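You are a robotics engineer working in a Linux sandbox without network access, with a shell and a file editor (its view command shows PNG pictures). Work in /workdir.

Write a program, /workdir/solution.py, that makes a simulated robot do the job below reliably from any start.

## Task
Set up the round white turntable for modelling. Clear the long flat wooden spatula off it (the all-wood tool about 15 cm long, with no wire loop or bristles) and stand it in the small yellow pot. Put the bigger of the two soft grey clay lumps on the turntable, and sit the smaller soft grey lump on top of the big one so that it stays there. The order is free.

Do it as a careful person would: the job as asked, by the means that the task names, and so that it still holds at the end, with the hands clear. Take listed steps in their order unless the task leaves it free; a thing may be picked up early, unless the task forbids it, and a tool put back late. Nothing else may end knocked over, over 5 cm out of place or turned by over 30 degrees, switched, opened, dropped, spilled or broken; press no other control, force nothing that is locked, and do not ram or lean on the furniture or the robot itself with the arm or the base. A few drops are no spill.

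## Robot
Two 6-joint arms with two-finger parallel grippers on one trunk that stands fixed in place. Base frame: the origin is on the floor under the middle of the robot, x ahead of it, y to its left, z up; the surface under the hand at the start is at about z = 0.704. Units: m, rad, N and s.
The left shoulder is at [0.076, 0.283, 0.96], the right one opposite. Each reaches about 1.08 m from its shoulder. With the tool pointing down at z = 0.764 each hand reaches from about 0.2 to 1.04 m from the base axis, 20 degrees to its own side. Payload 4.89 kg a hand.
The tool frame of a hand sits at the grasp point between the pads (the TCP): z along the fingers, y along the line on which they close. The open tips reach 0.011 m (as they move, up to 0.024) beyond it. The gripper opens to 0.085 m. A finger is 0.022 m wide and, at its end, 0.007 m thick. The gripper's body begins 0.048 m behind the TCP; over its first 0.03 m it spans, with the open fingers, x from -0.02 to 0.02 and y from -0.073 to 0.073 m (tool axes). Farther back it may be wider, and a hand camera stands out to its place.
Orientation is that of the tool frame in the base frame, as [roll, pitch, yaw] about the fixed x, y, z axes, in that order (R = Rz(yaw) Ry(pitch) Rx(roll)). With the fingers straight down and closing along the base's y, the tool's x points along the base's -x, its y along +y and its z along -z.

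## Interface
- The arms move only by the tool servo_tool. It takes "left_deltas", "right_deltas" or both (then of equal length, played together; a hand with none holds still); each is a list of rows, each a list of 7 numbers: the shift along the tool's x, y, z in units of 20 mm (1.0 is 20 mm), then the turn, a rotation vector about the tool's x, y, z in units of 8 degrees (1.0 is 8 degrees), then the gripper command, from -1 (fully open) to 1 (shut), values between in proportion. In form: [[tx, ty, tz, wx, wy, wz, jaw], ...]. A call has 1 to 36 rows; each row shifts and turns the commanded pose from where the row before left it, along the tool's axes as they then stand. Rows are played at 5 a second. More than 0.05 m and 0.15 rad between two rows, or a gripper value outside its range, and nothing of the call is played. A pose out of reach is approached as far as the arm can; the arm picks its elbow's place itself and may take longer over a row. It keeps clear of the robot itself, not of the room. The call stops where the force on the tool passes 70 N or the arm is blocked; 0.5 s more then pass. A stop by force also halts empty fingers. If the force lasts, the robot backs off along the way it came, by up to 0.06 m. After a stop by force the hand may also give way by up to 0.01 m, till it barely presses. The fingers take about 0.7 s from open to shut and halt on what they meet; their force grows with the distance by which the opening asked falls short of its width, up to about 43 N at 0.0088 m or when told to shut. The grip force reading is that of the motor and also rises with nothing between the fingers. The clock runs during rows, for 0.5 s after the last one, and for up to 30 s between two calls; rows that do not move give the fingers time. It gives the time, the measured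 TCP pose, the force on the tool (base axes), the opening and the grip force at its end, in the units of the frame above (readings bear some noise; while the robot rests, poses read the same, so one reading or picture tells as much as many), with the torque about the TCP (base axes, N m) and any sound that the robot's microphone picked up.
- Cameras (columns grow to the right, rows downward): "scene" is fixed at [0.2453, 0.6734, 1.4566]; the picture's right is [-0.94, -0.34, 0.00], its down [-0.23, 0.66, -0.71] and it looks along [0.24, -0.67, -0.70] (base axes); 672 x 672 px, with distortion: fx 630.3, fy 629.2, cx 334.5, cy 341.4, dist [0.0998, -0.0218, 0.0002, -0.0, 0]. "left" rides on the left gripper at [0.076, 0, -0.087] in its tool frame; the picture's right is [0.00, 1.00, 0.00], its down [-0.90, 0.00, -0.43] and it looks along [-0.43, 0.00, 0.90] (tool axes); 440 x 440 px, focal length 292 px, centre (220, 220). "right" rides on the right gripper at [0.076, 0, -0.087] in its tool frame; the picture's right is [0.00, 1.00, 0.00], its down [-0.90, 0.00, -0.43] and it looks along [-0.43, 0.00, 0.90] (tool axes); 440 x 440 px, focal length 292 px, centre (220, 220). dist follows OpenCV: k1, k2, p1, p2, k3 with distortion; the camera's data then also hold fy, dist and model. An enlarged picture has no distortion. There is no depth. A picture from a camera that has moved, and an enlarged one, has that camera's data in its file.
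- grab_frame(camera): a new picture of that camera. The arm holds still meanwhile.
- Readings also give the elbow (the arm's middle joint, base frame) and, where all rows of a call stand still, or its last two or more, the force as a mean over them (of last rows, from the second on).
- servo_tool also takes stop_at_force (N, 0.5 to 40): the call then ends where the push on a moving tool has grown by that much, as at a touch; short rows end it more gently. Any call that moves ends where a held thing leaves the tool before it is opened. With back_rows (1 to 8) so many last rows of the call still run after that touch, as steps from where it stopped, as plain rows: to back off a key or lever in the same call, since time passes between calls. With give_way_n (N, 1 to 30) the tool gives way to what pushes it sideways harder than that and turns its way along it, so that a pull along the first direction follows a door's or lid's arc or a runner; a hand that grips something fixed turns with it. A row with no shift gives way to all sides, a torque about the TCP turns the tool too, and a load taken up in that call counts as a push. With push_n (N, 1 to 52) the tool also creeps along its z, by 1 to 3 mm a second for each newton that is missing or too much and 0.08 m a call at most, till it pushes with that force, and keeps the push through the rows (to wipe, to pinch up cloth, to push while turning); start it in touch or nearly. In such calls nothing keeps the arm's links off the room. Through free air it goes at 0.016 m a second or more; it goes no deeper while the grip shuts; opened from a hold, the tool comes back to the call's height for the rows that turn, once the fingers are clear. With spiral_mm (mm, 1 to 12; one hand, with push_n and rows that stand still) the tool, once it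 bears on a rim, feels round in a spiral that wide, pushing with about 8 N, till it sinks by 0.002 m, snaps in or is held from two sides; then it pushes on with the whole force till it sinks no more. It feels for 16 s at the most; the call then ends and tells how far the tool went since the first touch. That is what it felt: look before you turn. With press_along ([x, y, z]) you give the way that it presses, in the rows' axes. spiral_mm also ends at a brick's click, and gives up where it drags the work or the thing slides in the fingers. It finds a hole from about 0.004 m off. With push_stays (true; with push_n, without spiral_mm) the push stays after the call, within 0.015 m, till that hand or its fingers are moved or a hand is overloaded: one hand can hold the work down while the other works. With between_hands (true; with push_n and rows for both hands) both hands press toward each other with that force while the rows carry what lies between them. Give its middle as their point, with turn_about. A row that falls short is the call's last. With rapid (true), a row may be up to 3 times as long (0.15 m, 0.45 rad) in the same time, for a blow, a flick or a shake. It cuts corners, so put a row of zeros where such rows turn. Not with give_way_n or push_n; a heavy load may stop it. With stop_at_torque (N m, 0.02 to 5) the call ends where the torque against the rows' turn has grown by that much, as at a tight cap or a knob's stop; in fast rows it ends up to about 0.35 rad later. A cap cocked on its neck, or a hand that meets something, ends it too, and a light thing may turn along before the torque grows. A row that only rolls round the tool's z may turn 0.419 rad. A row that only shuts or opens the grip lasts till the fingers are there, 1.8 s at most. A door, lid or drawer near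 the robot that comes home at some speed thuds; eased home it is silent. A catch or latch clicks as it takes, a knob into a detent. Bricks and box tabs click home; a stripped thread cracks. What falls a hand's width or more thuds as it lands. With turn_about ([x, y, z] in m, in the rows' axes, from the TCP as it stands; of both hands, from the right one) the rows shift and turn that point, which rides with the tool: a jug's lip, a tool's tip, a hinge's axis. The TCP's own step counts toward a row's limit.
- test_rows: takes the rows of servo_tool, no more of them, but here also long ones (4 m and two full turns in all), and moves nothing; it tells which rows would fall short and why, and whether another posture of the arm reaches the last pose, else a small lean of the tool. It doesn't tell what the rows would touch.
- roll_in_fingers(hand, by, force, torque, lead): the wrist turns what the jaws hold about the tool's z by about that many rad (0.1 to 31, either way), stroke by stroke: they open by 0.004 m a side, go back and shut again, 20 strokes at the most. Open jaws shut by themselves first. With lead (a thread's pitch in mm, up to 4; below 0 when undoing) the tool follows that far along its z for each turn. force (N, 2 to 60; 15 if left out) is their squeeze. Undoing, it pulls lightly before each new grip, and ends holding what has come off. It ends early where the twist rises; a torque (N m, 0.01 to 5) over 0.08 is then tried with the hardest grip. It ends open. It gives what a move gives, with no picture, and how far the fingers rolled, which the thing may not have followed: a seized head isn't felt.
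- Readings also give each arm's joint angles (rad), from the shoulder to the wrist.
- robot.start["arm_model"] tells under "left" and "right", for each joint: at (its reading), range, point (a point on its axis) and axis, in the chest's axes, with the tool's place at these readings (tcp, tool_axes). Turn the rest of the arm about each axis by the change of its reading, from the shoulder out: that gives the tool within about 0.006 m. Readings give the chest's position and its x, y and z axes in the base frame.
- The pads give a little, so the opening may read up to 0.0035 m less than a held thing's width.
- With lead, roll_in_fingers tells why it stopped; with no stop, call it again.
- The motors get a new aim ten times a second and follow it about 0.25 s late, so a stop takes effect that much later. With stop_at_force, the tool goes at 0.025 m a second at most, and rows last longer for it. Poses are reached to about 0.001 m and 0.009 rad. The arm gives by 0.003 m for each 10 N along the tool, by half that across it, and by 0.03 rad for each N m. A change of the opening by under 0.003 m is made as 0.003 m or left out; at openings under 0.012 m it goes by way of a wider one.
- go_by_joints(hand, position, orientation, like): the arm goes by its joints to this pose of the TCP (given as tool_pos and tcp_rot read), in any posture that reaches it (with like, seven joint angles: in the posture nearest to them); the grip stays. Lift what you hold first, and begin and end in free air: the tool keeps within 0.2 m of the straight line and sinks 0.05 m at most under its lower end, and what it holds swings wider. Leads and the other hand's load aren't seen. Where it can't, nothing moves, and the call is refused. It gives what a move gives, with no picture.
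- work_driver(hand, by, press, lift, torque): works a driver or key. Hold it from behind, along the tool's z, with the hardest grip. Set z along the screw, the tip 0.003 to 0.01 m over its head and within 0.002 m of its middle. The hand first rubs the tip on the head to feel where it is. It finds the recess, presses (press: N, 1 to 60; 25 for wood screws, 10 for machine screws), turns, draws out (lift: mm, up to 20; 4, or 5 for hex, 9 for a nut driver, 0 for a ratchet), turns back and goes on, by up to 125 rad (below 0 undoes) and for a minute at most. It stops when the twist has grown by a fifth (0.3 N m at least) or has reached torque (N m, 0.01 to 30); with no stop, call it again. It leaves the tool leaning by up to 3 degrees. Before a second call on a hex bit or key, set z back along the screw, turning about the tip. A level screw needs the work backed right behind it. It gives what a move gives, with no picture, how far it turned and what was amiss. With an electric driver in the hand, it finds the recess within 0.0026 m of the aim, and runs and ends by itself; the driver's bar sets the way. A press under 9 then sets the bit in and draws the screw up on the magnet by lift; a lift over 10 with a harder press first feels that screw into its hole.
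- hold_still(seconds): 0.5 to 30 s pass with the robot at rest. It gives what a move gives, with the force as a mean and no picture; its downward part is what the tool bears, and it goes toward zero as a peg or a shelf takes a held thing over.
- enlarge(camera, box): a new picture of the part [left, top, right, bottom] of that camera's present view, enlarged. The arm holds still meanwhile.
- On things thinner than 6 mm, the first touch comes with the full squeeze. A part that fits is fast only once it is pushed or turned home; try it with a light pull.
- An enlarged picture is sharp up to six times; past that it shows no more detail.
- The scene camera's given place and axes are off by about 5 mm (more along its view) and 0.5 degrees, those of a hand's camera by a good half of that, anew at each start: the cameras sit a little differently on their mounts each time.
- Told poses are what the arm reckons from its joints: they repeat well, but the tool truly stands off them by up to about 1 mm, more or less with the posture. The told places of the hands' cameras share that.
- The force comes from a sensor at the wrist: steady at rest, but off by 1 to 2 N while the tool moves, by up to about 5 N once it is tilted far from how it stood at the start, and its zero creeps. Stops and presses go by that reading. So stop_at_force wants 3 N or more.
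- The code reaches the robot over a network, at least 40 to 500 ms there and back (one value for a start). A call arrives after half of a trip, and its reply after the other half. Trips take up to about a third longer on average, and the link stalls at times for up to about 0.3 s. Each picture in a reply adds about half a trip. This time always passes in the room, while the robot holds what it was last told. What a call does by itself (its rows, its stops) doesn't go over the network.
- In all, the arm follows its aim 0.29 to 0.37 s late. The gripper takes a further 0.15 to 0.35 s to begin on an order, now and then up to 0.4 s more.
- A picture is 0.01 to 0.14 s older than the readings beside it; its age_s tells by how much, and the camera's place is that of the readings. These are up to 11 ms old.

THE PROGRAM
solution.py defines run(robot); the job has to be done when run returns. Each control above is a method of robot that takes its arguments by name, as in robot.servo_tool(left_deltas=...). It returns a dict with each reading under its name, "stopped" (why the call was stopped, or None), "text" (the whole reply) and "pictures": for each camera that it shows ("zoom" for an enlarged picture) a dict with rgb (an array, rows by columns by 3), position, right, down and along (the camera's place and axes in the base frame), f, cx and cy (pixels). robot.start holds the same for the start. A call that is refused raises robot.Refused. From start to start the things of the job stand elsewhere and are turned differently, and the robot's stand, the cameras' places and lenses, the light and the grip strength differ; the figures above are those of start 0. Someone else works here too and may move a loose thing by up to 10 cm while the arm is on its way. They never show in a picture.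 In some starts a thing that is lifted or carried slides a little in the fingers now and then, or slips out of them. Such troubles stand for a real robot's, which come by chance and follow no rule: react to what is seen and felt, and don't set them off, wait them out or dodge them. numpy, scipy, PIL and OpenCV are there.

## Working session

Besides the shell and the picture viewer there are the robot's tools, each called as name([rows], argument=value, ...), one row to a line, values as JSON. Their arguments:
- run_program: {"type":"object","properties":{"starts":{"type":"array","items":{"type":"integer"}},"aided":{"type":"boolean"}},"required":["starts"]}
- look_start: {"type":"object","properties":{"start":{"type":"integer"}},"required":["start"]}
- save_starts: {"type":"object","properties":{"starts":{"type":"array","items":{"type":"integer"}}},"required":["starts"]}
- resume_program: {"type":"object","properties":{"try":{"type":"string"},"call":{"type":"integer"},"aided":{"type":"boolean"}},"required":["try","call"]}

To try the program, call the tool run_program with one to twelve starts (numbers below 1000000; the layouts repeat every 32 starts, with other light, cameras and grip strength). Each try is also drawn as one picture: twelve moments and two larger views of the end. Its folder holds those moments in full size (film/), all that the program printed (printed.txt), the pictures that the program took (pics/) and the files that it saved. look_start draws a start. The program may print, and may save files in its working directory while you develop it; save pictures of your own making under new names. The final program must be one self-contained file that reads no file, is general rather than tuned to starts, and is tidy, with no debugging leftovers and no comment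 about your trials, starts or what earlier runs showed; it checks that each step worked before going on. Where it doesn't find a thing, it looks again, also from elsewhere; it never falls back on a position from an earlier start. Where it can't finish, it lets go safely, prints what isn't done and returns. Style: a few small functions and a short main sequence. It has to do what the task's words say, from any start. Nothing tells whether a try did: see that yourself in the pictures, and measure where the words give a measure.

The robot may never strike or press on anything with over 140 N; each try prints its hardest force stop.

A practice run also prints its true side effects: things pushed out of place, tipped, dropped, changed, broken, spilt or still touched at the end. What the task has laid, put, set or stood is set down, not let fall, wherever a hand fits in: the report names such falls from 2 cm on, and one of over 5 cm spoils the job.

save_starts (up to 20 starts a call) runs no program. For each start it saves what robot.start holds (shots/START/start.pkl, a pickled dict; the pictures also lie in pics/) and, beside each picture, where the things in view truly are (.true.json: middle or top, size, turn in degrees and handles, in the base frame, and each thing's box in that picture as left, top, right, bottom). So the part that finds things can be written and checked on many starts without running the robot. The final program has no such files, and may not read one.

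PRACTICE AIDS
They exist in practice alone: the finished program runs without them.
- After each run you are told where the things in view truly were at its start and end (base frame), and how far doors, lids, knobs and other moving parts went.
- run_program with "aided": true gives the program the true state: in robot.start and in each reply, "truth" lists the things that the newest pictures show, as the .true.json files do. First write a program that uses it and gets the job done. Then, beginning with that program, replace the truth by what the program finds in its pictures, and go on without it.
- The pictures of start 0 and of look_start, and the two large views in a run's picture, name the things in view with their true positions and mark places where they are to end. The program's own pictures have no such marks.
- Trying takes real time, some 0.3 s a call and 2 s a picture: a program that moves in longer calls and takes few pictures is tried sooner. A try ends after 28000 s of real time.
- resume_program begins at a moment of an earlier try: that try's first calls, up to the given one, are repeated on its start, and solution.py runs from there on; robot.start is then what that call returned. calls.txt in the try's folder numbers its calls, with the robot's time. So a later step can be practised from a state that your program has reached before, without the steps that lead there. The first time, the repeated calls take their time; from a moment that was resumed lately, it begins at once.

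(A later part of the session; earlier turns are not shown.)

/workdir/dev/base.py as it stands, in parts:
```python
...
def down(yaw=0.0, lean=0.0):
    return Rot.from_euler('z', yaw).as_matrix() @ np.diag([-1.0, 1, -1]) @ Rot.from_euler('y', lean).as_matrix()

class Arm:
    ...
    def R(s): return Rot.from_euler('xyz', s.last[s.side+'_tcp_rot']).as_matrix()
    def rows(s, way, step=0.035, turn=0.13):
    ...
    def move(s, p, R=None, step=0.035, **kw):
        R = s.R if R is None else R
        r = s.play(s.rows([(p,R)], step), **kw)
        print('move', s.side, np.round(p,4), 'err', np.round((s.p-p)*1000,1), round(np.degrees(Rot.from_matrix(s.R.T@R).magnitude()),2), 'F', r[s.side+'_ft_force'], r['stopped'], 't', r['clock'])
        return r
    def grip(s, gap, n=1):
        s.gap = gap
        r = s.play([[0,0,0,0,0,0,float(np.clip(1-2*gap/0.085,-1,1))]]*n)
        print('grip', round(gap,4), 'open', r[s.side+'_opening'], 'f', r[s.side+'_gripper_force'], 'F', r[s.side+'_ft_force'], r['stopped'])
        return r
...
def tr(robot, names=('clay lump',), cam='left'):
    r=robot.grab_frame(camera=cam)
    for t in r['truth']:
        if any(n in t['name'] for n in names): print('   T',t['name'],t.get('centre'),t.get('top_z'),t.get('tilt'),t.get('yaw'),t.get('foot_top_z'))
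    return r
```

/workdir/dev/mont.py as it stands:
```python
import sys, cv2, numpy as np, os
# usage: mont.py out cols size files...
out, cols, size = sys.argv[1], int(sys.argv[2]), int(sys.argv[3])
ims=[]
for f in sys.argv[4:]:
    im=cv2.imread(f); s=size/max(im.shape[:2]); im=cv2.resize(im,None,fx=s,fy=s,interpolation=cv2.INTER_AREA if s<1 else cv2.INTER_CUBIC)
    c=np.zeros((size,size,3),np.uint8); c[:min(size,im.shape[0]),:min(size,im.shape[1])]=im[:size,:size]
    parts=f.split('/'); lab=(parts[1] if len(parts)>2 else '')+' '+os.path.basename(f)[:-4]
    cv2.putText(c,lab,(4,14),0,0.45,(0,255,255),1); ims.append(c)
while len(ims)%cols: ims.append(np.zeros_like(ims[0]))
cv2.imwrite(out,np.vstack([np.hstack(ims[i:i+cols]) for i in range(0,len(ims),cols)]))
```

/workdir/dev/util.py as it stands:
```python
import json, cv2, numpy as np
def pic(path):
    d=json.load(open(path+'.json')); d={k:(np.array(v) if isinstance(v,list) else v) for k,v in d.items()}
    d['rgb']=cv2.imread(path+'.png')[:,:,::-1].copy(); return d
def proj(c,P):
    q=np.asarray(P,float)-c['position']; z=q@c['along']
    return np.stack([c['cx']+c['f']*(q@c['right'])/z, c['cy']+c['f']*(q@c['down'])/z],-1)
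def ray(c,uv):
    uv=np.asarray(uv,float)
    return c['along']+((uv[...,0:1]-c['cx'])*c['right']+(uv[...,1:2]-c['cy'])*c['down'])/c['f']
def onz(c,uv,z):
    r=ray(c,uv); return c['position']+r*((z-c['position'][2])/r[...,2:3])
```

View /workdir/dev/v.png

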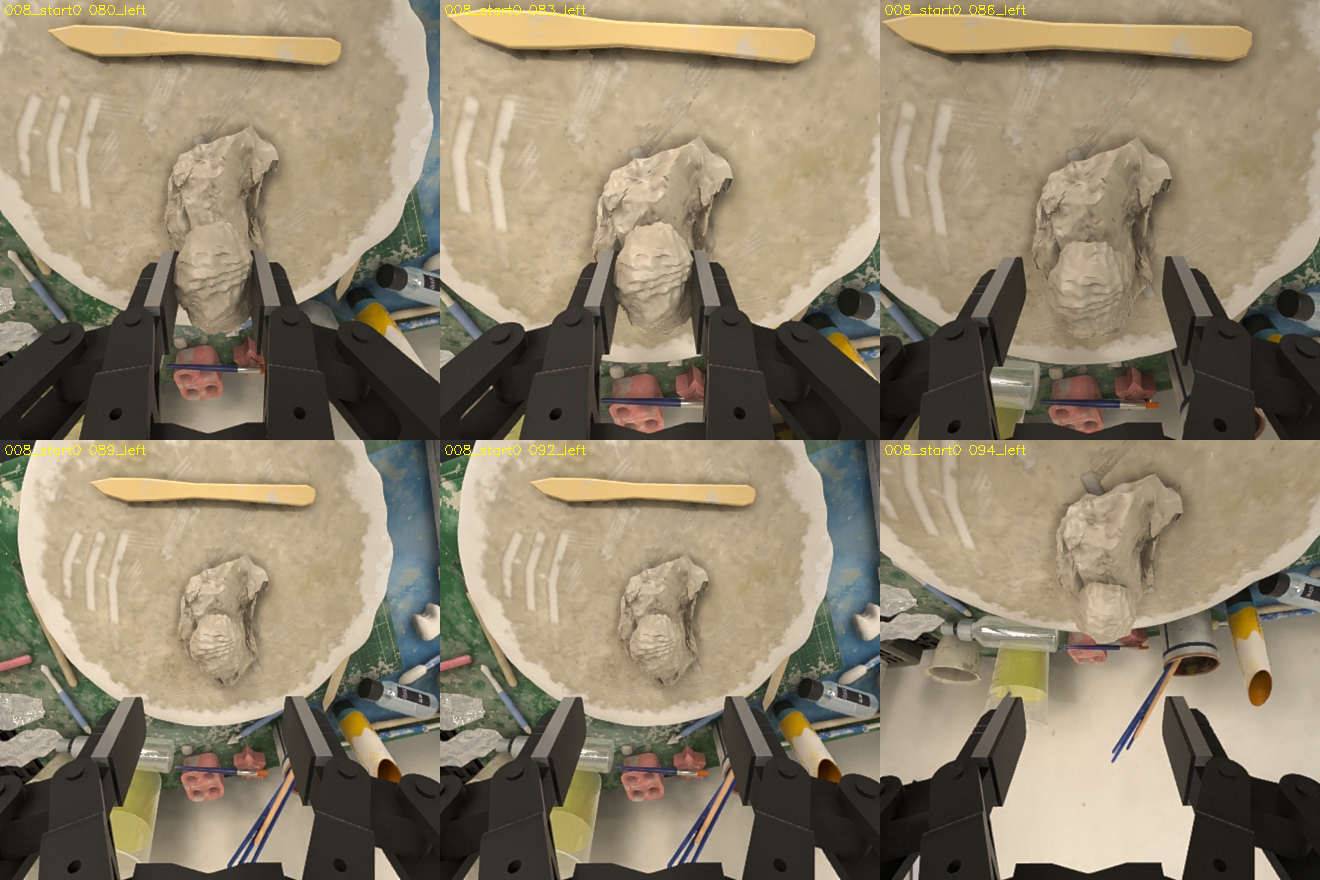

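```bash
cd /workdir; cat > dev/stereo.py <<'E'
from util import *
import time
def grid(centre,half,res):
    a=np.arange(-half,half,res); X,Y=np.meshgrid(a+centre[0],a+centre[1],indexing='ij'); return X,Y
def warp(c,img,X,Y,z):
    uv=proj(c,np.stack([X,Y,np.full_like(X,z)],-1)).astype(np.float32)-0.5
    return cv2.remap(img,uv[...,0],uv[...,1],cv2.INTER_LINEAR)
def hmap(cs,centre,z0,z1,half=0.07,res=0.0007,sig=3):
    X,Y=grid(centre,half,res); gs=[]
    for c in cs:
        g=np.log(c['rgb'].astype(np.float32).mean(2)+10); g=cv2.GaussianBlur(g,(0,0),0.7)-cv2.GaussianBlur(g,(0,0),4)
        gs.append(g/np.sqrt(cv2.GaussianBlur(g*g,(0,0),4)+1e-4))
    zs=np.arange(z0,z1,0.001); cost=[]
    for z in zs:
        w=np.stack([warp(c,g,X,Y,z) for c,g in zip(cs,gs)])
        cost.append(cv2.GaussianBlur(w.var(0),(0,0),sig)/(cv2.GaussianBlur((w*w).mean(0),(0,0),sig)+1e-3))
    cost=np.stack(cost); return zs[cost.argmin(0)],cost.min(0)
def show(H,C,z0,z1):
    v=cv2.applyColorMap(np.clip((H-z0)/(z1-z0)*255,0,255).astype(np.uint8),cv2.COLORMAP_JET)
    return np.hstack([v,cv2.cvtColor(np.clip(C*400,0,255).astype(np.uint8),cv2.COLOR_GRAY2BGR)])
if __name__=='__main__':
    cs=[pic('/workdir/runs/007_start0/pics/'+n) for n in ('049_left','052_left','054_left','056_left')]
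    t=time.time(); H,C=hmap(cs,[0.764,0.146],0.77,0.83); print(time.time()-t, np.median(H), H[90:110,90:110].max())
    a=show(H,C,0.77,0.83)
    cs=[pic('/workdir/runs/007_start0/pics/'+n) for n in ('061_left','064_left','066_left')]
    H,C=hmap(cs,[0.425,-0.071],0.69,0.75); print(np.median(H), H[90:110,90:110].max())
    b=show(H,C,0.69,0.75)
    cv2.imwrite('/workdir/dev/v.png',cv2.resize(np.vstack([a,b]),None,fx=2,fy=2,interpolation=0))
E
cd dev; python3 stereo.py; cd ..
cat dev/base.py > solution.py; cat >> solution.py <<'E'

def frame(d, a):
    """Tool z leans by a toward horizontal direction d; camera on the d side."""
    d=np.array([d[0],d[1],0.0]); up=np.array([0,0,1.0])
    z=-np.cos(a)*up+np.sin(a)*d; x=np.cos(a)*d+np.sin(a)*up
    return np.c_[x,np.cross(z,x),z]
def run(robot):
    import time
    N=('spatula','yellow pinch')
    L=Arm(robot,'left'); Rr=Arm(robot,'right')
    Rr.move([0.35,-0.62,1.12], down())
    c=np.array([0.673,0.165,0.783]); y=np.radians(68); d=-np.array([np.cos(y),np.sin(y),0])
    a=np.radians(30); R=frame(d,a); g=c-0.03*d
    L.grip(0.04)
    r=L.move(g-0.10*R[:,2],R); print(r['left_joint angles']); tr(robot,N)
    L.move(g-0.035*R[:,2],R); tr(robot,N)
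    L.move(g+[0,0,0.03],R)
    L.grip(0.025)
    L.move(g+[0,0,0.0],R,step=0.002,stop_at_force=4); tr(robot,N)
    L.move(L.p+[0,0,0.002],R)
    L.grip(0.008); tr(robot,N)
    L.move(L.p+[0,0,0.08],R,step=0.012); tr(robot,N)
    h=np.array([0,-1.0,0]); R2=frame(h,a)
    L.move([0.42,0.0,0.88],R2); tr(robot,N)
    R3=frame(h,np.radians(30-90))
    for hh in ([0,1,0],[-1,0,0],[-0.7,0.7,0],[0.7,0.7,0]):
        hh=np.array(hh)/np.linalg.norm(hh)
        print(hh, robot.test_rows(left_deltas=L.rows([([0.40,-0.19,0.88],frame(hh,a)),([0.40,-0.19,0.88],frame(hh,np.radians(-60)))],step=0.3,turn=0.5))['text'])
    print(robot.test_rows(left_deltas=L.rows([([0.40,-0.19,0.88],R3)],step=0.3,turn=0.5))['text'])
E
```

```text
0.26532435417175293 0.782 0.8170000000000001
0.705 0.732
```

View /workdir/dev/v.png

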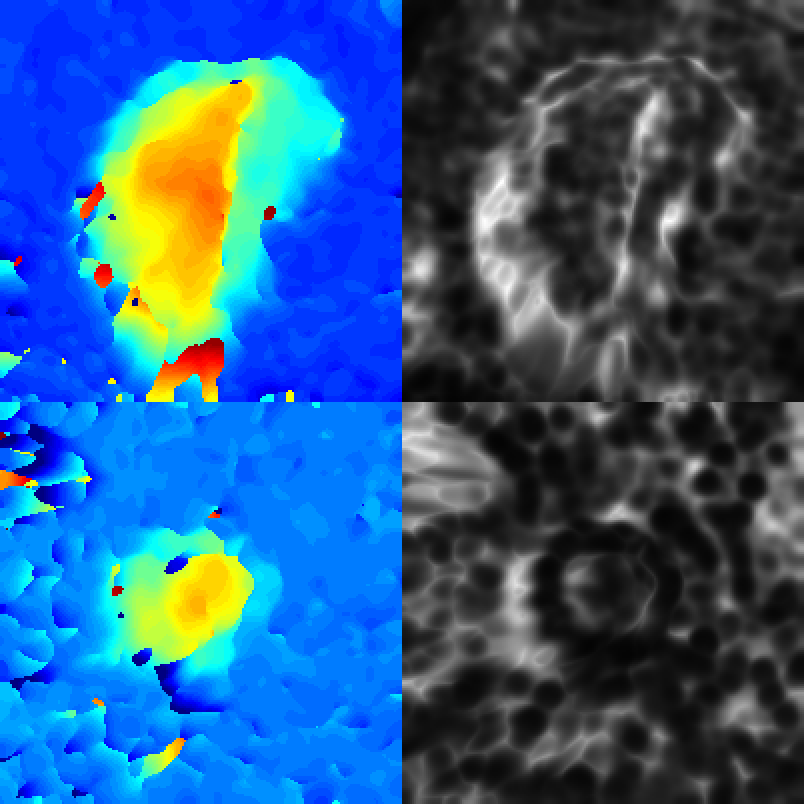

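```bash
cd /workdir
cat dev/base.py > solution.py; cat >> solution.py <<'E'

def run(robot):
    N=('spatula','yellow pinch')
    L=Arm(robot,'left'); Rr=Arm(robot,'right')
    Rr.move([0.45,-0.4,1.1], down())
    Rr.move([0.45,-0.50,0.95], down(np.radians(100),-0.45))
    c=np.array([0.673,0.165,0.783]); y=np.radians(68-180); d=np.array([np.cos(y),np.sin(y),0])
    a=np.radians(25); R=down(y,-a); G=np.array([0.009,0,0.0215]); g=c-0.03*d-R@G
    L.grip(0.04)
    r=L.move(g+[0,0,0.12],down(y/2))
    r=L.move(g-0.10*R[:,2],R); print(r['left_joint angles']); tr(robot,N)
    L.move(g-0.05*R[:,2],R); tr(robot,N)
    L.move(g+[0,0,0.015],R)
    L.grip(0.03)
    L.move(g+[0,0,-0.01],R,step=0.002,stop_at_force=4); tr(robot,N)
    L.move(L.p+[0,0,0.001],R)
    L.grip(0.006); tr(robot,N)
    tip=L.R.T@(c+0.075*d-L.p); ax=L.R.T@d; print(tip,ax)
    L.move(L.p+[0,0,0.06],R,step=0.012); tr(robot,N)
    L.move([0.52,0.05,0.88],down(0,-a)); tr(robot,N)
    h=np.radians(65); u=-np.array([np.cos(h),np.sin(h),0]); R3=down(h,np.radians(90-25-15)); print(R3@ax)
    P=np.array([0.395,-0.19,0.709])+0.008*u-R3@tip
    L.move(P+[0.04,0.08,0.09],down(h,0))
    r=L.move(P+[0.04,0.08,0.09],R3); print(r['left_joint angles']); tr(robot,N); tr(robot,N,'right')
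    r=L.move(P+[0,0,0.08],R3); print(r['left_joint angles']); tr(robot,N); tr(robot,N,'right')
    L.move(P-0.006*u+[0,0,0.02],R3,step=0.01); L.move(P+[0,0,0.008],R3,step=0.01)
    L.move(P+[0,0,-0.01],R3,step=0.002,stop_at_force=3); tr(robot,N); tr(robot,N,'right')
    L.grip(0.04); tr(robot,N,'right')
    L.move(L.p-0.08*R3[:,2],R3,step=0.015); tr(robot,N); robot.hold_still(seconds=5); tr(robot,N,'right')
E
```

```text
(no output)
```

run_program(starts=[0], aided=true)

```text
start 0: the program ran to its end; ended at 65 s after 37 calls; force stops 0; side effects: none; picture: runs/009_start0/film.png
truly, at the start (base frame, m): wooden modelling spatula middle [0.673, 0.165, 0.783], turned 68.0 degrees; pinch pot top [0.395, -0.19, 0.709], turned -90.0 degrees; big clay lump middle [0.394, 0.047, 0.715]; middle of the turntable top [0.728, 0.147, 0.78], turned -90.0 degrees; small clay lump middle [0.425, -0.071, 0.714]; frosted can cap middle [0.744, -0.346, 0.901], turned -90.0 degrees; varnish spray button middle [0.744, -0.346, 0.902], slid to -0.0 (shut 0.0, open 0.003); neon pink paint cap middle [0.741, -0.246, 0.858], turned -90.0 degrees; dark purple paint cap middle [0.685, -0.28, 0.845], turned -90.0 degrees; glue cap middle [0.698, -0.218, 0.825], turned -90.0 degrees; neon yellow paint cap middle [0.622, -0.367, 0.854], turned -90.0 degrees; flat wooden stick middle [0.701, 0.379, 0.788], turned 22.0 degrees; lime pencil middle [0.665, -0.16, 0.803], turned 0.0 degrees; dark purple paint bottle middle [0.685, -0.28, 0.794], turned -90.0 degrees; blue paint tube middle [0.59, -0.306, 0.813], turned -98.0 degrees; neon pink paint bottle middle [0.741, -0.246, 0.801], turned -90.0 degrees
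truly, at the end (base frame, m): wooden modelling spatula middle [0.383, -0.215, 0.768], turned -116.0 degrees; pinch pot top [0.395, -0.19, 0.709], turned -90.0 degrees; big clay lump middle [0.394, 0.047, 0.715]; middle of the turntable top [0.728, 0.147, 0.78], turned -90.0 degrees; small clay lump middle [0.425, -0.071, 0.714]; yellow pinch pot middle [0.395, -0.19, 0.734], turned -90.0 degrees; crimson paint cap middle [0.59, -0.443, 0.894], turned -90.0 degrees; crimson paint bottle middle [0.59, -0.443, 0.821], turned -90.0 degrees; fixative spray button middle [0.662, -0.444, 0.902], slid to -0.0 (shut 0.0, open 0.003); white tissue ball middle [0.595, -0.242, 0.77], turned -90.0 degrees; neon yellow paint cap middle [0.622, -0.367, 0.854], turned -90.0 degrees; blue paint tube middle [0.59, -0.306, 0.813], turned -98.0 degrees; fixative spray middle [0.662, -0.444, 0.814], turned -98.0 degrees; black pastel box middle [0.648, -0.213, 0.77], turned -78.0 degrees; lime pencil middle [0.665, -0.16, 0.803], turned 0.0 degrees; blue tube's cap middle [0.59, -0.306, 0.752], turned -98.0 degrees
truly, parts that move: varnish spray button slides from 0 (shut) to 3 (open) mm: -0 at the start, -0 to -0 on the way, -0 at the end; turntable plate turns from 0 (shut) to 360 (open) degrees: -0 at the start, -0.1 to -0 on the way, -0 at the end; fixative spray button slides from 0 (shut) to 3 (open) mm: -0 at the start, -0 to -0 on the way, -0 at the end
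51, 0.05, 0.854] None 2 180.0 [0.851, 0.858]
   T yellow pinch pot [0.395, -0.19, 0.734] None 0 -90.0 [0.704, 0.765]
[ 0.10996926  0.22823062 -0.96737663]
move left [ 0.4295 -0.1208  0.9076] err [ 0.8 -0.3 -0. ] 0.31 F [0.1, 0.4, -0.4] None t 38.7
move left [ 0.4295 -0.1208  0.9076] err [0.5 0.7 0.1] 0.23 F [4.4, -2.9, 0.1] None t 41.2
[0.461, 0.468, 0.0, 1.895, 2.398, 0.7, 1.613]
   T wooden modelling spatula [0.423, -0.134, 0.872] None 75 -116.0 [0.799, 0.945]
   T yellow pinch pot [0.395, -0.19, 0.734] None 0 -90.0 [0.704, 0.765]
   T wooden modelling spatula [0.423, -0.134, 0.872] None 75 -116.0 [0.799, 0.945]
   T yellow pinch pot [0.395, -0.19, 0.734] None 0 -90.0 [0.704, 0.765]
move left [ 0.3895 -0.2008  0.8976] err [-0.7 -0.2 -0.3] 0.25 F [4.9, -2.1, 0.5] None t 44.0
[0.618, 0.567, 0.0, 1.822, 2.604, 0.721, 1.85]
   T wooden modelling spatula [0.382, -0.215, 0.862] None 75 -116.0 [0.789, 0.935]
   T yellow pinch pot [0.395, -0.19, 0.734] None 0 -90.0 [0.704, 0.765]
   T wooden modelling spatula [0.382, -0.215, 0.862] None 75 -116.0 [0.789, 0.935]
   T yellow pinch pot [0.395, -0.19, 0.734] None 0 -90.0 [0.704, 0.765]
move left [ 0.3921 -0.1953  0.8376] err [ 0.1 -0.8  0.3] 0.24 F [4.4, -2.8, 0.4] None t 47.6
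move left [ 0.3895 -0.2008  0.8256] err [ 0.3  0.8 -0.3] 0.24 F [4.3, -2.1, 0.4] None t 49.1
move left [ 0.3895 -0.2008  0.8076] err [-0.6 -0.4  9.9] 0.32 F [4.4, -3.1, 1.8] stopped in row 7 (left hand): the force on the tool changed by as much as was asked; the commanded pose now lies on the row's line, as far along as the tool got t 51.4
   T wooden modelling spatula [0.382, -0.215, 0.782] None 75 -115.0 [0.709, 0.855]
   T yellow pinch pot [0.395, -0.19, 0.734] None 0 -90.0 [0.704, 0.765]
   T wooden modelling spatula [0.382, -0.215, 0.782] None 75 -115.0 [0.709, 0.855]
   T yellow pinch pot [0.395, -0.19, 0.734] None 0 -90.0 [0.704, 0.765]
grip 0.04 open 0.0405 f 0.1 F [4.6, -2.5, 0.4] None
   T wooden modelling spatula [0.383, -0.215, 0.768] None 50 -116.0 [0.708, 0.828]
   T yellow pinch pot [0.395, -0.19, 0.734] None 0 -90.0 [0.704, 0.765]
move left [ 0.4149 -0.1456  0.8689] err [ 0.5 -0.  -0.5] 0.21 F [4.5, -2.3, -0.1] None t 57.5
   T wooden modelling spatula [0.383, -0.215, 0.768] None 50 -116.0 [0.708, 0.828]
   T yellow pinch pot [0.395, -0.19, 0.734] None 0 -90.0 [0.704, 0.765]
   T wooden modelling spatula [0.383, -0.215, 0.768] None 50 -116.0 [0.708, 0.828]
   T yellow pinch pot [0.395, -0.19, 0.734] None 0 -90.0 [0.704, 0.765]
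```

```bash
cd /workdir; d=$(ls -d runs/* | tail -1); cat $d/printed.txt | cut -c1-150 | grep -v "pinch pot \[0.395, -0.19, 0.734\]";  python3 dev/mont.py dev/v.png 5 340 $(ls $d/pics/*.png | grep -v 000_ | tail -15)
```

```text
move right [ 0.45 -0.4   1.1 ] err [-0.4 -0.1 -0.4] 0.13 F [0.0, 0.4, -0.1] None t 2.5
move right [ 0.45 -0.5   0.95] err [ 0.5 -0.3  0. ] 0.24 F [0.7, -1.3, 0.6] None t 6.4
grip 0.04 open 0.0405 f 0.0 F [-0.3, 0.1, -0.2] None
move left [0.6846 0.1937 0.9263] err [ 0.4 -0.1 -0.3] 0.3 F [-0.1, 0.2, -0.4] None t 11.1
move left [0.7004 0.2329 0.8969] err [0.1 0.7 0.6] 0.33 F [2.2, -1.9, 0.4] None t 14.1
[-0.063, 0.562, 0.0, 1.497, 1.864, 1.178, -2.056]
   T wooden modelling spatula [0.673, 0.165, 0.783] None 0 68.0 [0.78, 0.786]
move left [0.6925 0.2133 0.8516] err [ 0.1 -0.3 -0.1] 0.15 F [2.4, -1.1, 0.5] None t 16.1
   T wooden modelling spatula [0.673, 0.165, 0.783] None 0 68.0 [0.78, 0.786]
move left [0.6846 0.1937 0.8213] err [0.  0.1 0.2] 0.15 F [2.3, -1.1, 0.5] None t 18.2
grip 0.03 open 0.0305 f 0.1 F [2.1, -1.3, 0.6] None
move left [0.6846 0.1937 0.7963] err [ 0.2 -0.1  9.3] 0.24 F [2.3, -1.5, 0.8] stopped in row 11 (left hand): the force on the tool changed by as much 
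   T wooden modelling spatula [0.673, 0.166, 0.783] None 0 68.0 [0.78, 0.786]
move left [0.6848 0.1936 0.8066] err [-0.1  0.2 -0.1] 0.44 F [2.2, -1.5, 0.1] None t 24.9
grip 0.006 open 0.0124 f 26.4 F [2.0, -1.6, 0.3] None
   T wooden modelling spatula [0.674, 0.165, 0.783] None 1 68.0 [0.78, 0.786]
[-0.08582774 -0.00039495  0.06672759] [-0.90388587 -0.00321157  0.42776165]
move left [0.6848 0.1938 0.8666] err [-0.5 -0.3  0.1] 0.42 F [2.6, -1.3, -0.4] None t 30.1
   T wooden modelling spatula [0.673, 0.165, 0.843] None 1 67.0 [0.84, 0.846]
move left [0.52 0.05 0.88] err [ 0.4 -0.9 -1.9] 0.43 F [1.6, 0.6, -0.5] None t 34.9
   T wooden modelling spatula [0.551, 0.05, 0.854] None 2 180.0 [0.851, 0.858]
[ 0.10996926  0.22823062 -0.96737663]
move left [ 0.4295 -0.1208  0.9076] err [ 0.8 -0.3 -0. ] 0.31 F [0.1, 0.4, -0.4] None t 38.7
move left [ 0.4295 -0.1208  0.9076] err [0.5 0.7 0.1] 0.23 F [4.4, -2.9, 0.1] None t 41.2
[0.461, 0.468, 0.0, 1.895, 2.398, 0.7, 1.613]
   T wooden modelling spatula [0.423, -0.134, 0.872] None 75 -116.0 [0.799, 0.945]
   T wooden modelling spatula [0.423, -0.134, 0.872] None 75 -116.0 [0.799, 0.945]
move left [ 0.3895 -0.2008  0.8976] err [-0.7 -0.2 -0.3] 0.25 F [4.9, -2.1, 0.5] None t 44.0
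[0.618, 0.567, 0.0, 1.822, 2.604, 0.721, 1.85]
   T wooden modelling spatula [0.382, -0.215, 0.862] None 75 -116.0 [0.789, 0.935]
   T wooden modelling spatula [0.382, -0.215, 0.862] None 75 -116.0 [0.789, 0.935]
move left [ 0.3921 -0.1953  0.8376] err [ 0.1 -0.8  0.3] 0.24 F [4.4, -2.8, 0.4] None t 47.6
move left [ 0.3895 -0.2008  0.8256] err [ 0.3  0.8 -0.3] 0.24 F [4.3, -2.1, 0.4] None t 49.1
move left [ 0.3895 -0.2008  0.8076] err [-0.6 -0.4  9.9] 0.32 F [4.4, -3.1, 1.8] stopped in row 7 (left hand): the force on the tool changed by as muc
   T wooden modelling spatula [0.382, -0.215, 0.782] None 75 -115.0 [0.709, 0.855]
   T wooden modelling spatula [0.382, -0.215, 0.782] None 75 -115.0 [0.709, 0.855]
grip 0.04 open 0.0405 f 0.1 F [4.6, -2.5, 0.4] None
   T wooden modelling spatula [0.383, -0.215, 0.768] None 50 -116.0 [0.708, 0.828]
move left [ 0.4149 -0.1456  0.8689] err [ 0.5 -0.  -0.5] 0.21 F [4.5, -2.3, -0.1] None t 57.5
   T wooden modelling spatula [0.383, -0.215, 0.768] None 50 -116.0 [0.708, 0.828]
   T wooden modelling spatula [0.383, -0.215, 0.768] None 50 -116.0 [0.708, 0.828]
```

View /workdir/dev/v.png

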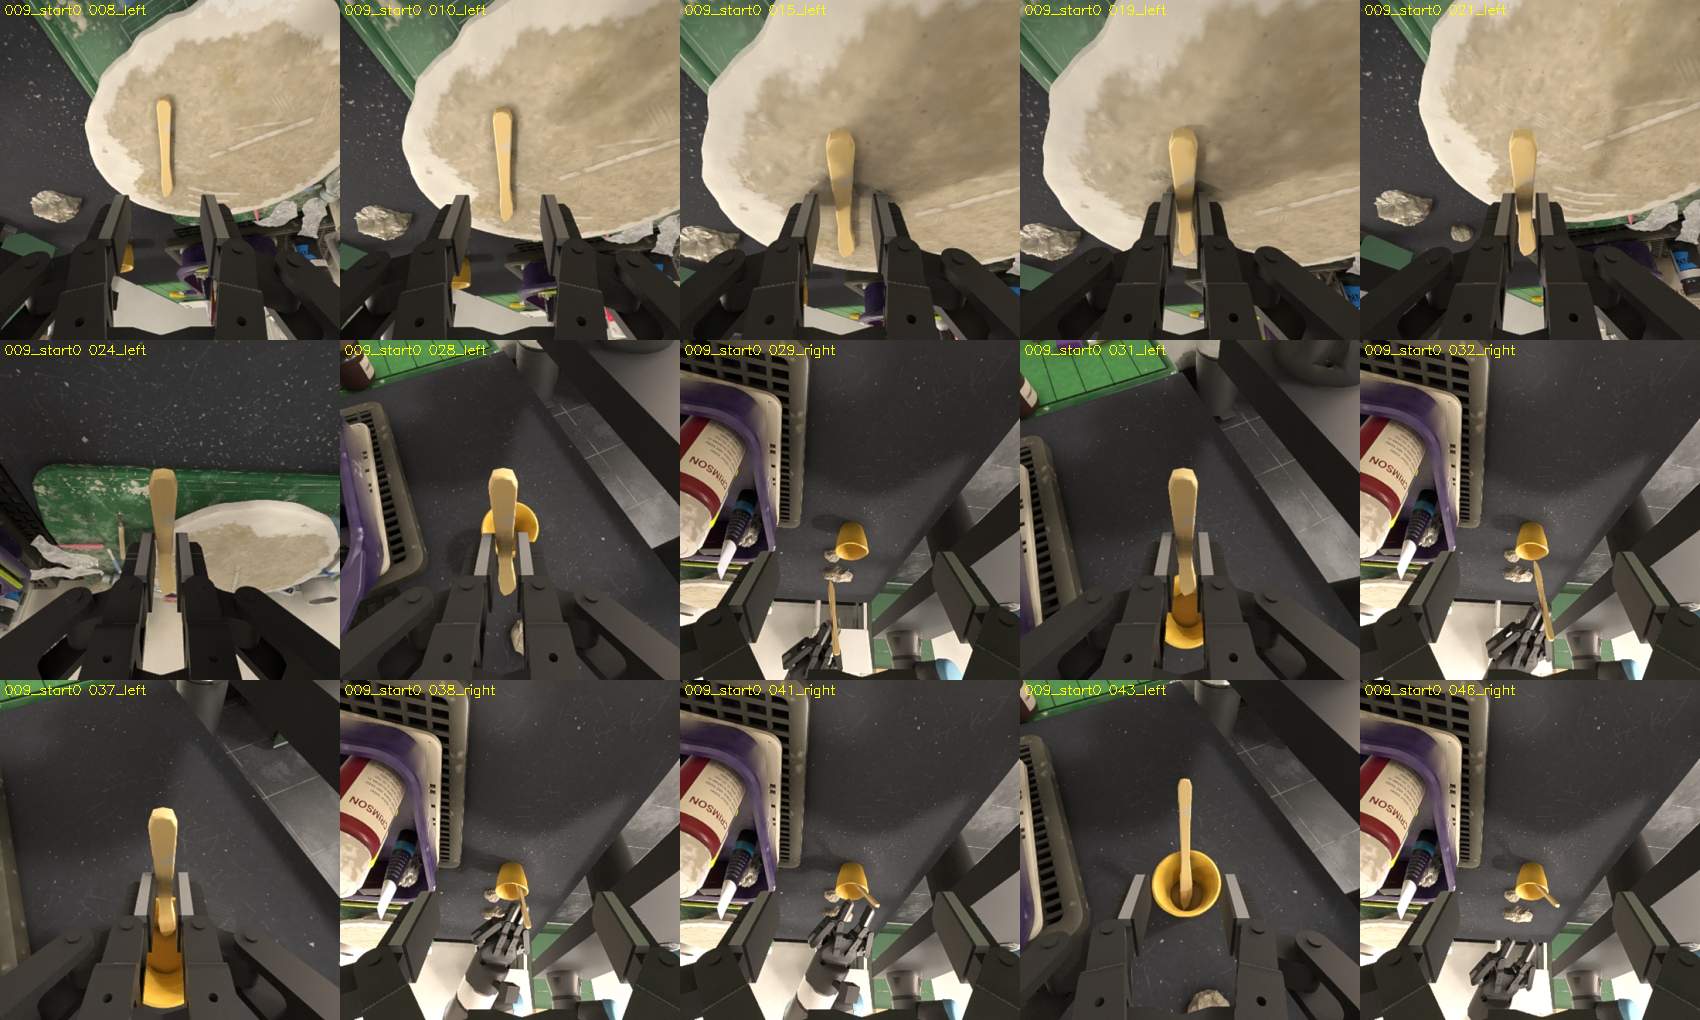

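```bash
cd /workdir; sed -n '22,28p' runs/009_start0/calls.txt
cat dev/base.py > solution.py; cat >> solution.py <<'E'

def run(robot):
    N=('spatula','yellow pinch')
    L=Arm(robot,'left'); L.gap=0.006
    tip=np.array([-0.08582774,-0.00039495,0.06672759])
    h=np.radians(65); u=-np.array([np.cos(h),np.sin(h),0]); R3=down(h,np.radians(90-25-8))
    P=np.array([0.395,-0.19,0.709])-R3@tip
    L.move(P+[0,0,0.01],R3,step=0.02)
    L.move(P+[0,0,-0.01],R3,step=0.002,stop_at_force=3)
    L.move(L.p+0.020*u+[0,0,0.001],R3,step=0.004); tr(robot,N)
    L.grip(0.02); tr(robot,N,'right')
    L.grip(0.04)
    L.move(L.p-0.08*R3[:,2],R3,step=0.015); tr(robot,N); robot.hold_still(seconds=5); tr(robot,N,'right')
E
```

```text
22 41.6 s grab_frame
23 42.1 s grab_frame
24 44.0 s servo_tool
25 44.4 s grab_frame
26 45.0 s grab_frame
27 47.6 s servo_tool
28 49.1 s servo_tool
```

resume_program(try="runs/009_start0", call=25, aided=true)

```text
start 0: the program ran to its end; ended at 65 s after 11 calls; force stops 0; side effects: none; picture: runs/010_start0/film.png
truly, at the start (base frame, m): wooden modelling spatula middle [0.673, 0.165, 0.783], turned 68.0 degrees; pinch pot top [0.395, -0.19, 0.709], turned -90.0 degrees; big clay lump middle [0.394, 0.047, 0.715]; middle of the turntable top [0.728, 0.147, 0.78], turned -90.0 degrees; small clay lump middle [0.425, -0.071, 0.714]; frosted can cap middle [0.744, -0.346, 0.901], turned -90.0 degrees; varnish spray button middle [0.744, -0.346, 0.902], slid to -0.0 (shut 0.0, open 0.003); neon pink paint cap middle [0.741, -0.246, 0.858], turned -90.0 degrees; dark purple paint cap middle [0.685, -0.28, 0.845], turned -90.0 degrees; glue cap middle [0.698, -0.218, 0.825], turned -90.0 degrees; neon yellow paint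 cap middle [0.622, -0.367, 0.854], turned -90.0 degrees; flat wooden stick middle [0.701, 0.379, 0.788], turned 22.0 degrees; lime pencil middle [0.665, -0.16, 0.803], turned 0.0 degrees; dark purple paint bottle middle [0.685, -0.28, 0.794], turned -90.0 degrees; blue paint tube middle [0.59, -0.306, 0.813], turned -98.0 degrees; neon pink paint bottle middle [0.741, -0.246, 0.801], turned -90.0 degrees
truly, at the end (base frame, m): wooden modelling spatula middle [0.381, -0.218, 0.783], turned -117.0 degrees; pinch pot top [0.394, -0.192, 0.709], turned -90.0 degrees; big clay lump middle [0.394, 0.047, 0.715]; middle of the turntable top [0.728, 0.147, 0.78], turned -90.0 degrees; small clay lump middle [0.425, -0.071, 0.714]; yellow pinch pot middle [0.394, -0.192, 0.734], turned -90.0 degrees; crimson paint cap middle [0.59, -0.443, 0.894], turned -90.0 degrees; crimson paint bottle middle [0.59, -0.443, 0.821], turned -90.0 degrees; fixative spray button middle [0.662, -0.444, 0.902], slid to -0.0 (shut 0.0, open 0.003); white tissue ball middle [0.595, -0.242, 0.77], turned -90.0 degrees; neon yellow paint cap middle [0.622, -0.367, 0.854], turned -90.0 degrees; brown jar lid middle [0.534, -0.643, 0.772], turned -90.0 degrees; blue paint tube middle [0.59, -0.306, 0.813], turned -98.0 degrees; black pastel box middle [0.648, -0.213, 0.77], turned -78.0 degrees; lime pencil middle [0.665, -0.16, 0.803], turned 0.0 degrees; fixative spray middle [0.662, -0.444, 0.814], turned -98.0 degrees
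truly, parts that move: varnish spray button slides from 0 (shut) to 3 (open) mm: -0 at the start, -0 to -0 on the way, -0 at the end; turntable plate turns from 0 (shut) to 360 (open) degrees: -0 at the start, -0.1 to -0 on the way, -0 at the end; fixative spray button slides from 0 (shut) to 3 (open) mm: -0 at the start, -0 to -0 on the way, -0 at the end
move left [ 0.3985 -0.1815  0.8273] err [-0.3  0.1 -0.3] 0.38 F [5.2, -2.6, 0.5] None t 46.5
move left [ 0.3985 -0.1815  0.8073] err [ 0.1 -0.2  9.5] 0.35 F [5.4, -3.0, 1.6] stopped in row 8 (left hand): the force on the tool changed by as much as was asked; the commanded pose now lies on the row's line, as far along as the tool got t 48.9
move left [ 0.3901 -0.1998  0.8178] err [0.4 0.6 0. ] 0.26 F [5.7, -2.2, 0.5] None t 51.2
   T wooden modelling spatula [0.381, -0.216, 0.785] None 81 -115.0 [0.71, 0.859]
   T yellow pinch pot [0.394, -0.192, 0.734] None 0 -91.0 [0.704, 0.765]
grip 0.02 open 0.0205 f 0.1 F [5.6, -2.5, 0.1] None
   T wooden modelling spatula [0.381, -0.218, 0.783] None 80 -117.0 [0.709, 0.858]
   T yellow pinch pot [0.394, -0.192, 0.734] None 0 -90.0 [0.704, 0.765]
grip 0.04 open 0.0405 f 0.1 F [5.5, -2.3, 0.0] None
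move left [ 0.4187 -0.1394  0.8616] err [-0.9 -0.1 -0.4] 0.37 F [4.9, -3.1, 0.4] None t 57.9
   T wooden modelling spatula [0.381, -0.218, 0.783] None 80 -117.0 [0.709, 0.858]
   T yellow pinch pot [0.394, -0.192, 0.734] None 0 -90.0 [0.704, 0.765]
   T wooden modelling spatula [0.381, -0.218, 0.783] None 80 -117.0 [0.709, 0.858]
   T yellow pinch pot [0.394, -0.192, 0.734] None 0 -90.0 [0.704, 0.765]
```

```bash
cd /workdir; d=$(ls -d runs/* | tail -1); cat $d/printed.txt | cut -c1-150
```

```text
move left [ 0.3985 -0.1815  0.8273] err [-0.3  0.1 -0.3] 0.38 F [5.2, -2.6, 0.5] None t 46.5
move left [ 0.3985 -0.1815  0.8073] err [ 0.1 -0.2  9.5] 0.35 F [5.4, -3.0, 1.6] stopped in row 8 (left hand): the force on the tool changed by as muc
move left [ 0.3901 -0.1998  0.8178] err [0.4 0.6 0. ] 0.26 F [5.7, -2.2, 0.5] None t 51.2
   T wooden modelling spatula [0.381, -0.216, 0.785] None 81 -115.0 [0.71, 0.859]
   T yellow pinch pot [0.394, -0.192, 0.734] None 0 -91.0 [0.704, 0.765]
grip 0.02 open 0.0205 f 0.1 F [5.6, -2.5, 0.1] None
   T wooden modelling spatula [0.381, -0.218, 0.783] None 80 -117.0 [0.709, 0.858]
   T yellow pinch pot [0.394, -0.192, 0.734] None 0 -90.0 [0.704, 0.765]
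grip 0.04 open 0.0405 f 0.1 F [5.5, -2.3, 0.0] None
move left [ 0.4187 -0.1394  0.8616] err [-0.9 -0.1 -0.4] 0.37 F [4.9, -3.1, 0.4] None t 57.9
   T wooden modelling spatula [0.381, -0.218, 0.783] None 80 -117.0 [0.709, 0.858]
   T yellow pinch pot [0.394, -0.192, 0.734] None 0 -90.0 [0.704, 0.765]
   T wooden modelling spatula [0.381, -0.218, 0.783] None 80 -117.0 [0.709, 0.858]
   T yellow pinch pot [0.394, -0.192, 0.734] None 0 -90.0 [0.704, 0.765]
```

```bash
cd /workdir/dev; cat > col.py <<'E'
from util import *
import pickle
def load(s): return pickle.load(open(f'/workdir/shots/{s}/start.pkl','rb'))
ims=[]
for s in range(22):
    d=load(s); T={}
    for c in ('scene','left','right'):
        for t in json.load(open(f'/workdir/shots/{s}/pics/000_{c}.true.json'))['things']: T[t['name']]=t
    c=d['pictures']['left']; im=c['rgb'].astype(np.float32)
    f=cv2.GaussianBlur(im,(0,0),0.8)+4
    w=np.log(f[...,0]/f[...,2]); 
    g=np.vstack([im[385:435,5:45].reshape(-1,3),im[385:435,395:435].reshape(-1,3)]).mean(0)
    sp=T['wooden modelling spatula']; y=np.radians(sp['yaw']); a=np.array([np.cos(y),np.sin(y),0]); n=np.array([-a[1],a[0],0])
    def samp(P):
        uv=proj(c,P); ok=(uv>2).all(1)&(uv<437).all(1)&((uv[:,1]<260)|(abs(uv[:,0]-220)<90)); uv=uv[ok].astype(int)
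        if len(uv)<3: return None
        return im[uv[:,1],uv[:,0]]
    def desc(v):
        if v is None: return '-'
        v=np.percentile(v,60,axis=0); return '%s %.2f %.2f'%(v.astype(int),np.log((v[0]+4)/(v[2]+4)),np.log((v[0]+4)/(v[1]+4)))
    t=np.linspace(-.06,.06,30)[:,None]; tt=np.array(T['middle of the turntable']['top']); an=np.linspace(0,6.28,60)
    ring=lambda r: tt+np.c_[r*np.cos(an),r*np.sin(an),0*an]
    print(s,'grip',desc(g[None]),'| spat',desc(samp(sp['centre']+t*a+[0,0,.002])),'| smear',desc(samp(ring(0.06))),'| rim',desc(samp(ring(0.124))), '| table',desc(samp(tt+np.c_[0*an-0.18,(an-3.14)*0.03,0*an-0.076])))
    ims.append(cv2.resize(c['rgb'][:,:,::-1],(260,260),interpolation=cv2.INTER_AREA))
ims+= [0*ims[0]]*2
cv2.imwrite('v.png',np.vstack([np.hstack(ims[i:i+6]) for i in range(0,24,6)]))
E
python3 col.py
```

```text
0 grip [44 41 38] 0.15 0.06 | spat [248 211 140] 0.56 0.16 | smear [203 181 141] 0.35 0.11 | rim [243 229 205] 0.17 0.06 | table [61 60 60] 0.02 0.02
1 grip [55 52 48] 0.13 0.05 | spat [209 176 117] 0.56 0.17 | smear - | rim [204 193 174] 0.16 0.05 | table [47 47 48] -0.02 -0.02
2 grip [43 42 41] 0.06 0.02 | spat [206 182 131] 0.44 0.12 | smear [171 157 133] 0.24 0.09 | rim [201 192 176] 0.13 0.04 | table [52 52 55] -0.05 0.00
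3 grip [43 41 41] 0.04 0.03 | spat [164 139  95] 0.53 0.16 | smear [140 128 110] 0.23 0.09 | rim [166 158 150] 0.10 0.05 | table [35 35 39] -0.10 0.00
4 grip [36 37 39] -0.05 -0.01 | spat [188 165 122] 0.42 0.13 | smear [165 154 135] 0.19 0.07 | rim [196 192 184] 0.06 0.02 | table [49 50 54] -0.09 -0.02
5 grip [33 32 31] 0.06 0.02 | spat - | smear [135 126 105] 0.24 0.07 | rim [170 165 151] 0.11 0.03 | table [41 42 44] -0.05 -0.01
6 grip [48 44 41] 0.15 0.09 | spat [212 173 113] 0.61 0.20 | smear [186 161 118] 0.44 0.15 | rim [202 185 165] 0.20 0.09 | table [49 47 46] 0.06 0.05
7 grip [44 41 39] 0.10 0.05 | spat [138 122  88] 0.43 0.12 | smear [155 141 114] 0.30 0.09 | rim [183 173 158] 0.15 0.06 | table [41 41 42] -0.02 0.00
8 grip [47 48 49] -0.04 -0.03 | spat [158 150 123] 0.24 0.05 | smear [164 160 142] 0.14 0.02 | rim [201 204 197] 0.02 -0.01 | table [54 58 64] -0.16 -0.07
9 grip [39 37 37] 0.05 0.04 | spat - | smear [181 164 143] 0.23 0.10 | rim [234 222 213] 0.09 0.05 | table [61 60 65] -0.06 0.02
10 grip [40 38 35] 0.14 0.06 | spat - | smear - | rim [244 226 202] 0.18 0.07 | table [66 62 63] 0.04 0.06
11 grip [46 46 50] -0.08 -0.01 | spat [184 162 121] 0.41 0.12 | smear [151 143 129] 0.15 0.05 | rim [181 177 175] 0.03 0.02 | table [40 42 47] -0.14 -0.04
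12 grip [46 47 46] 0.02 -0.01 | spat [186 164 114] 0.48 0.13 | smear [154 146 115] 0.28 0.05 | rim [199 195 181] 0.09 0.02 | table [50 53 55] -0.08 -0.05
13 grip [39 39 39] 0.01 0.01 | spat [112 102  80] 0.32 0.09 | smear [157 147 128] 0.20 0.06 | rim [188 183 176] 0.06 0.03 | table [44 45 49] -0.10 -0.02
14 grip [48 47 45] 0.05 0.02 | spat [193 170 124] 0.43 0.13 | smear [166 153 130] 0.24 0.08 | rim [193 183 167] 0.14 0.05 | table [49 49 51] -0.04 0.00
15 grip [52 49 45] 0.14 0.05 | spat [219 189 125] 0.55 0.14 | smear [180 164 133] 0.29 0.09 | rim [218 209 187] 0.15 0.04 | table [53 53 52] 0.02 0.00
16 grip [38 37 37] 0.03 0.02 | spat - | smear [172 159 137] 0.22 0.08 | rim [214 208 196] 0.09 0.03 | table [52 52 56] -0.07 0.00
17 grip [64 61 59] 0.08 0.05 | spat [202 172 124] 0.48 0.16 | smear [176 160 138] 0.24 0.09 | rim [210 197 186] 0.12 0.06 | table [49 48 51] -0.04 0.02
18 grip [71 71 67] 0.07 0.01 | spat [255 244 174] 0.38 0.04 | smear [237 223 188] 0.23 0.06 | rim [248 239 218] 0.13 0.04 | table [79 81 82] -0.04 -0.02
19 grip [39 39 37] 0.03 -0.01 | spat [179 159 108] 0.49 0.11 | smear [158 148 119] 0.27 0.06 | rim [177 175 162] 0.09 0.01 | table [44 46 49] -0.10 -0.05
20 grip [39 39 40] -0.02 -0.01 | spat [190 166 116] 0.48 0.13 | smear [164 154 133] 0.21 0.06 | rim [193 187 176] 0.09 0.03 | table [47 48 52] -0.09 -0.02
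21 grip [39 41 42] -0.06 -0.03 | spat [205 189 149] 0.32 0.08 | smear [167 160 142] 0.16 0.04 | rim [206 206 201] 0.02 0.00 | table [50 53 59] -0.15 -0.05
```

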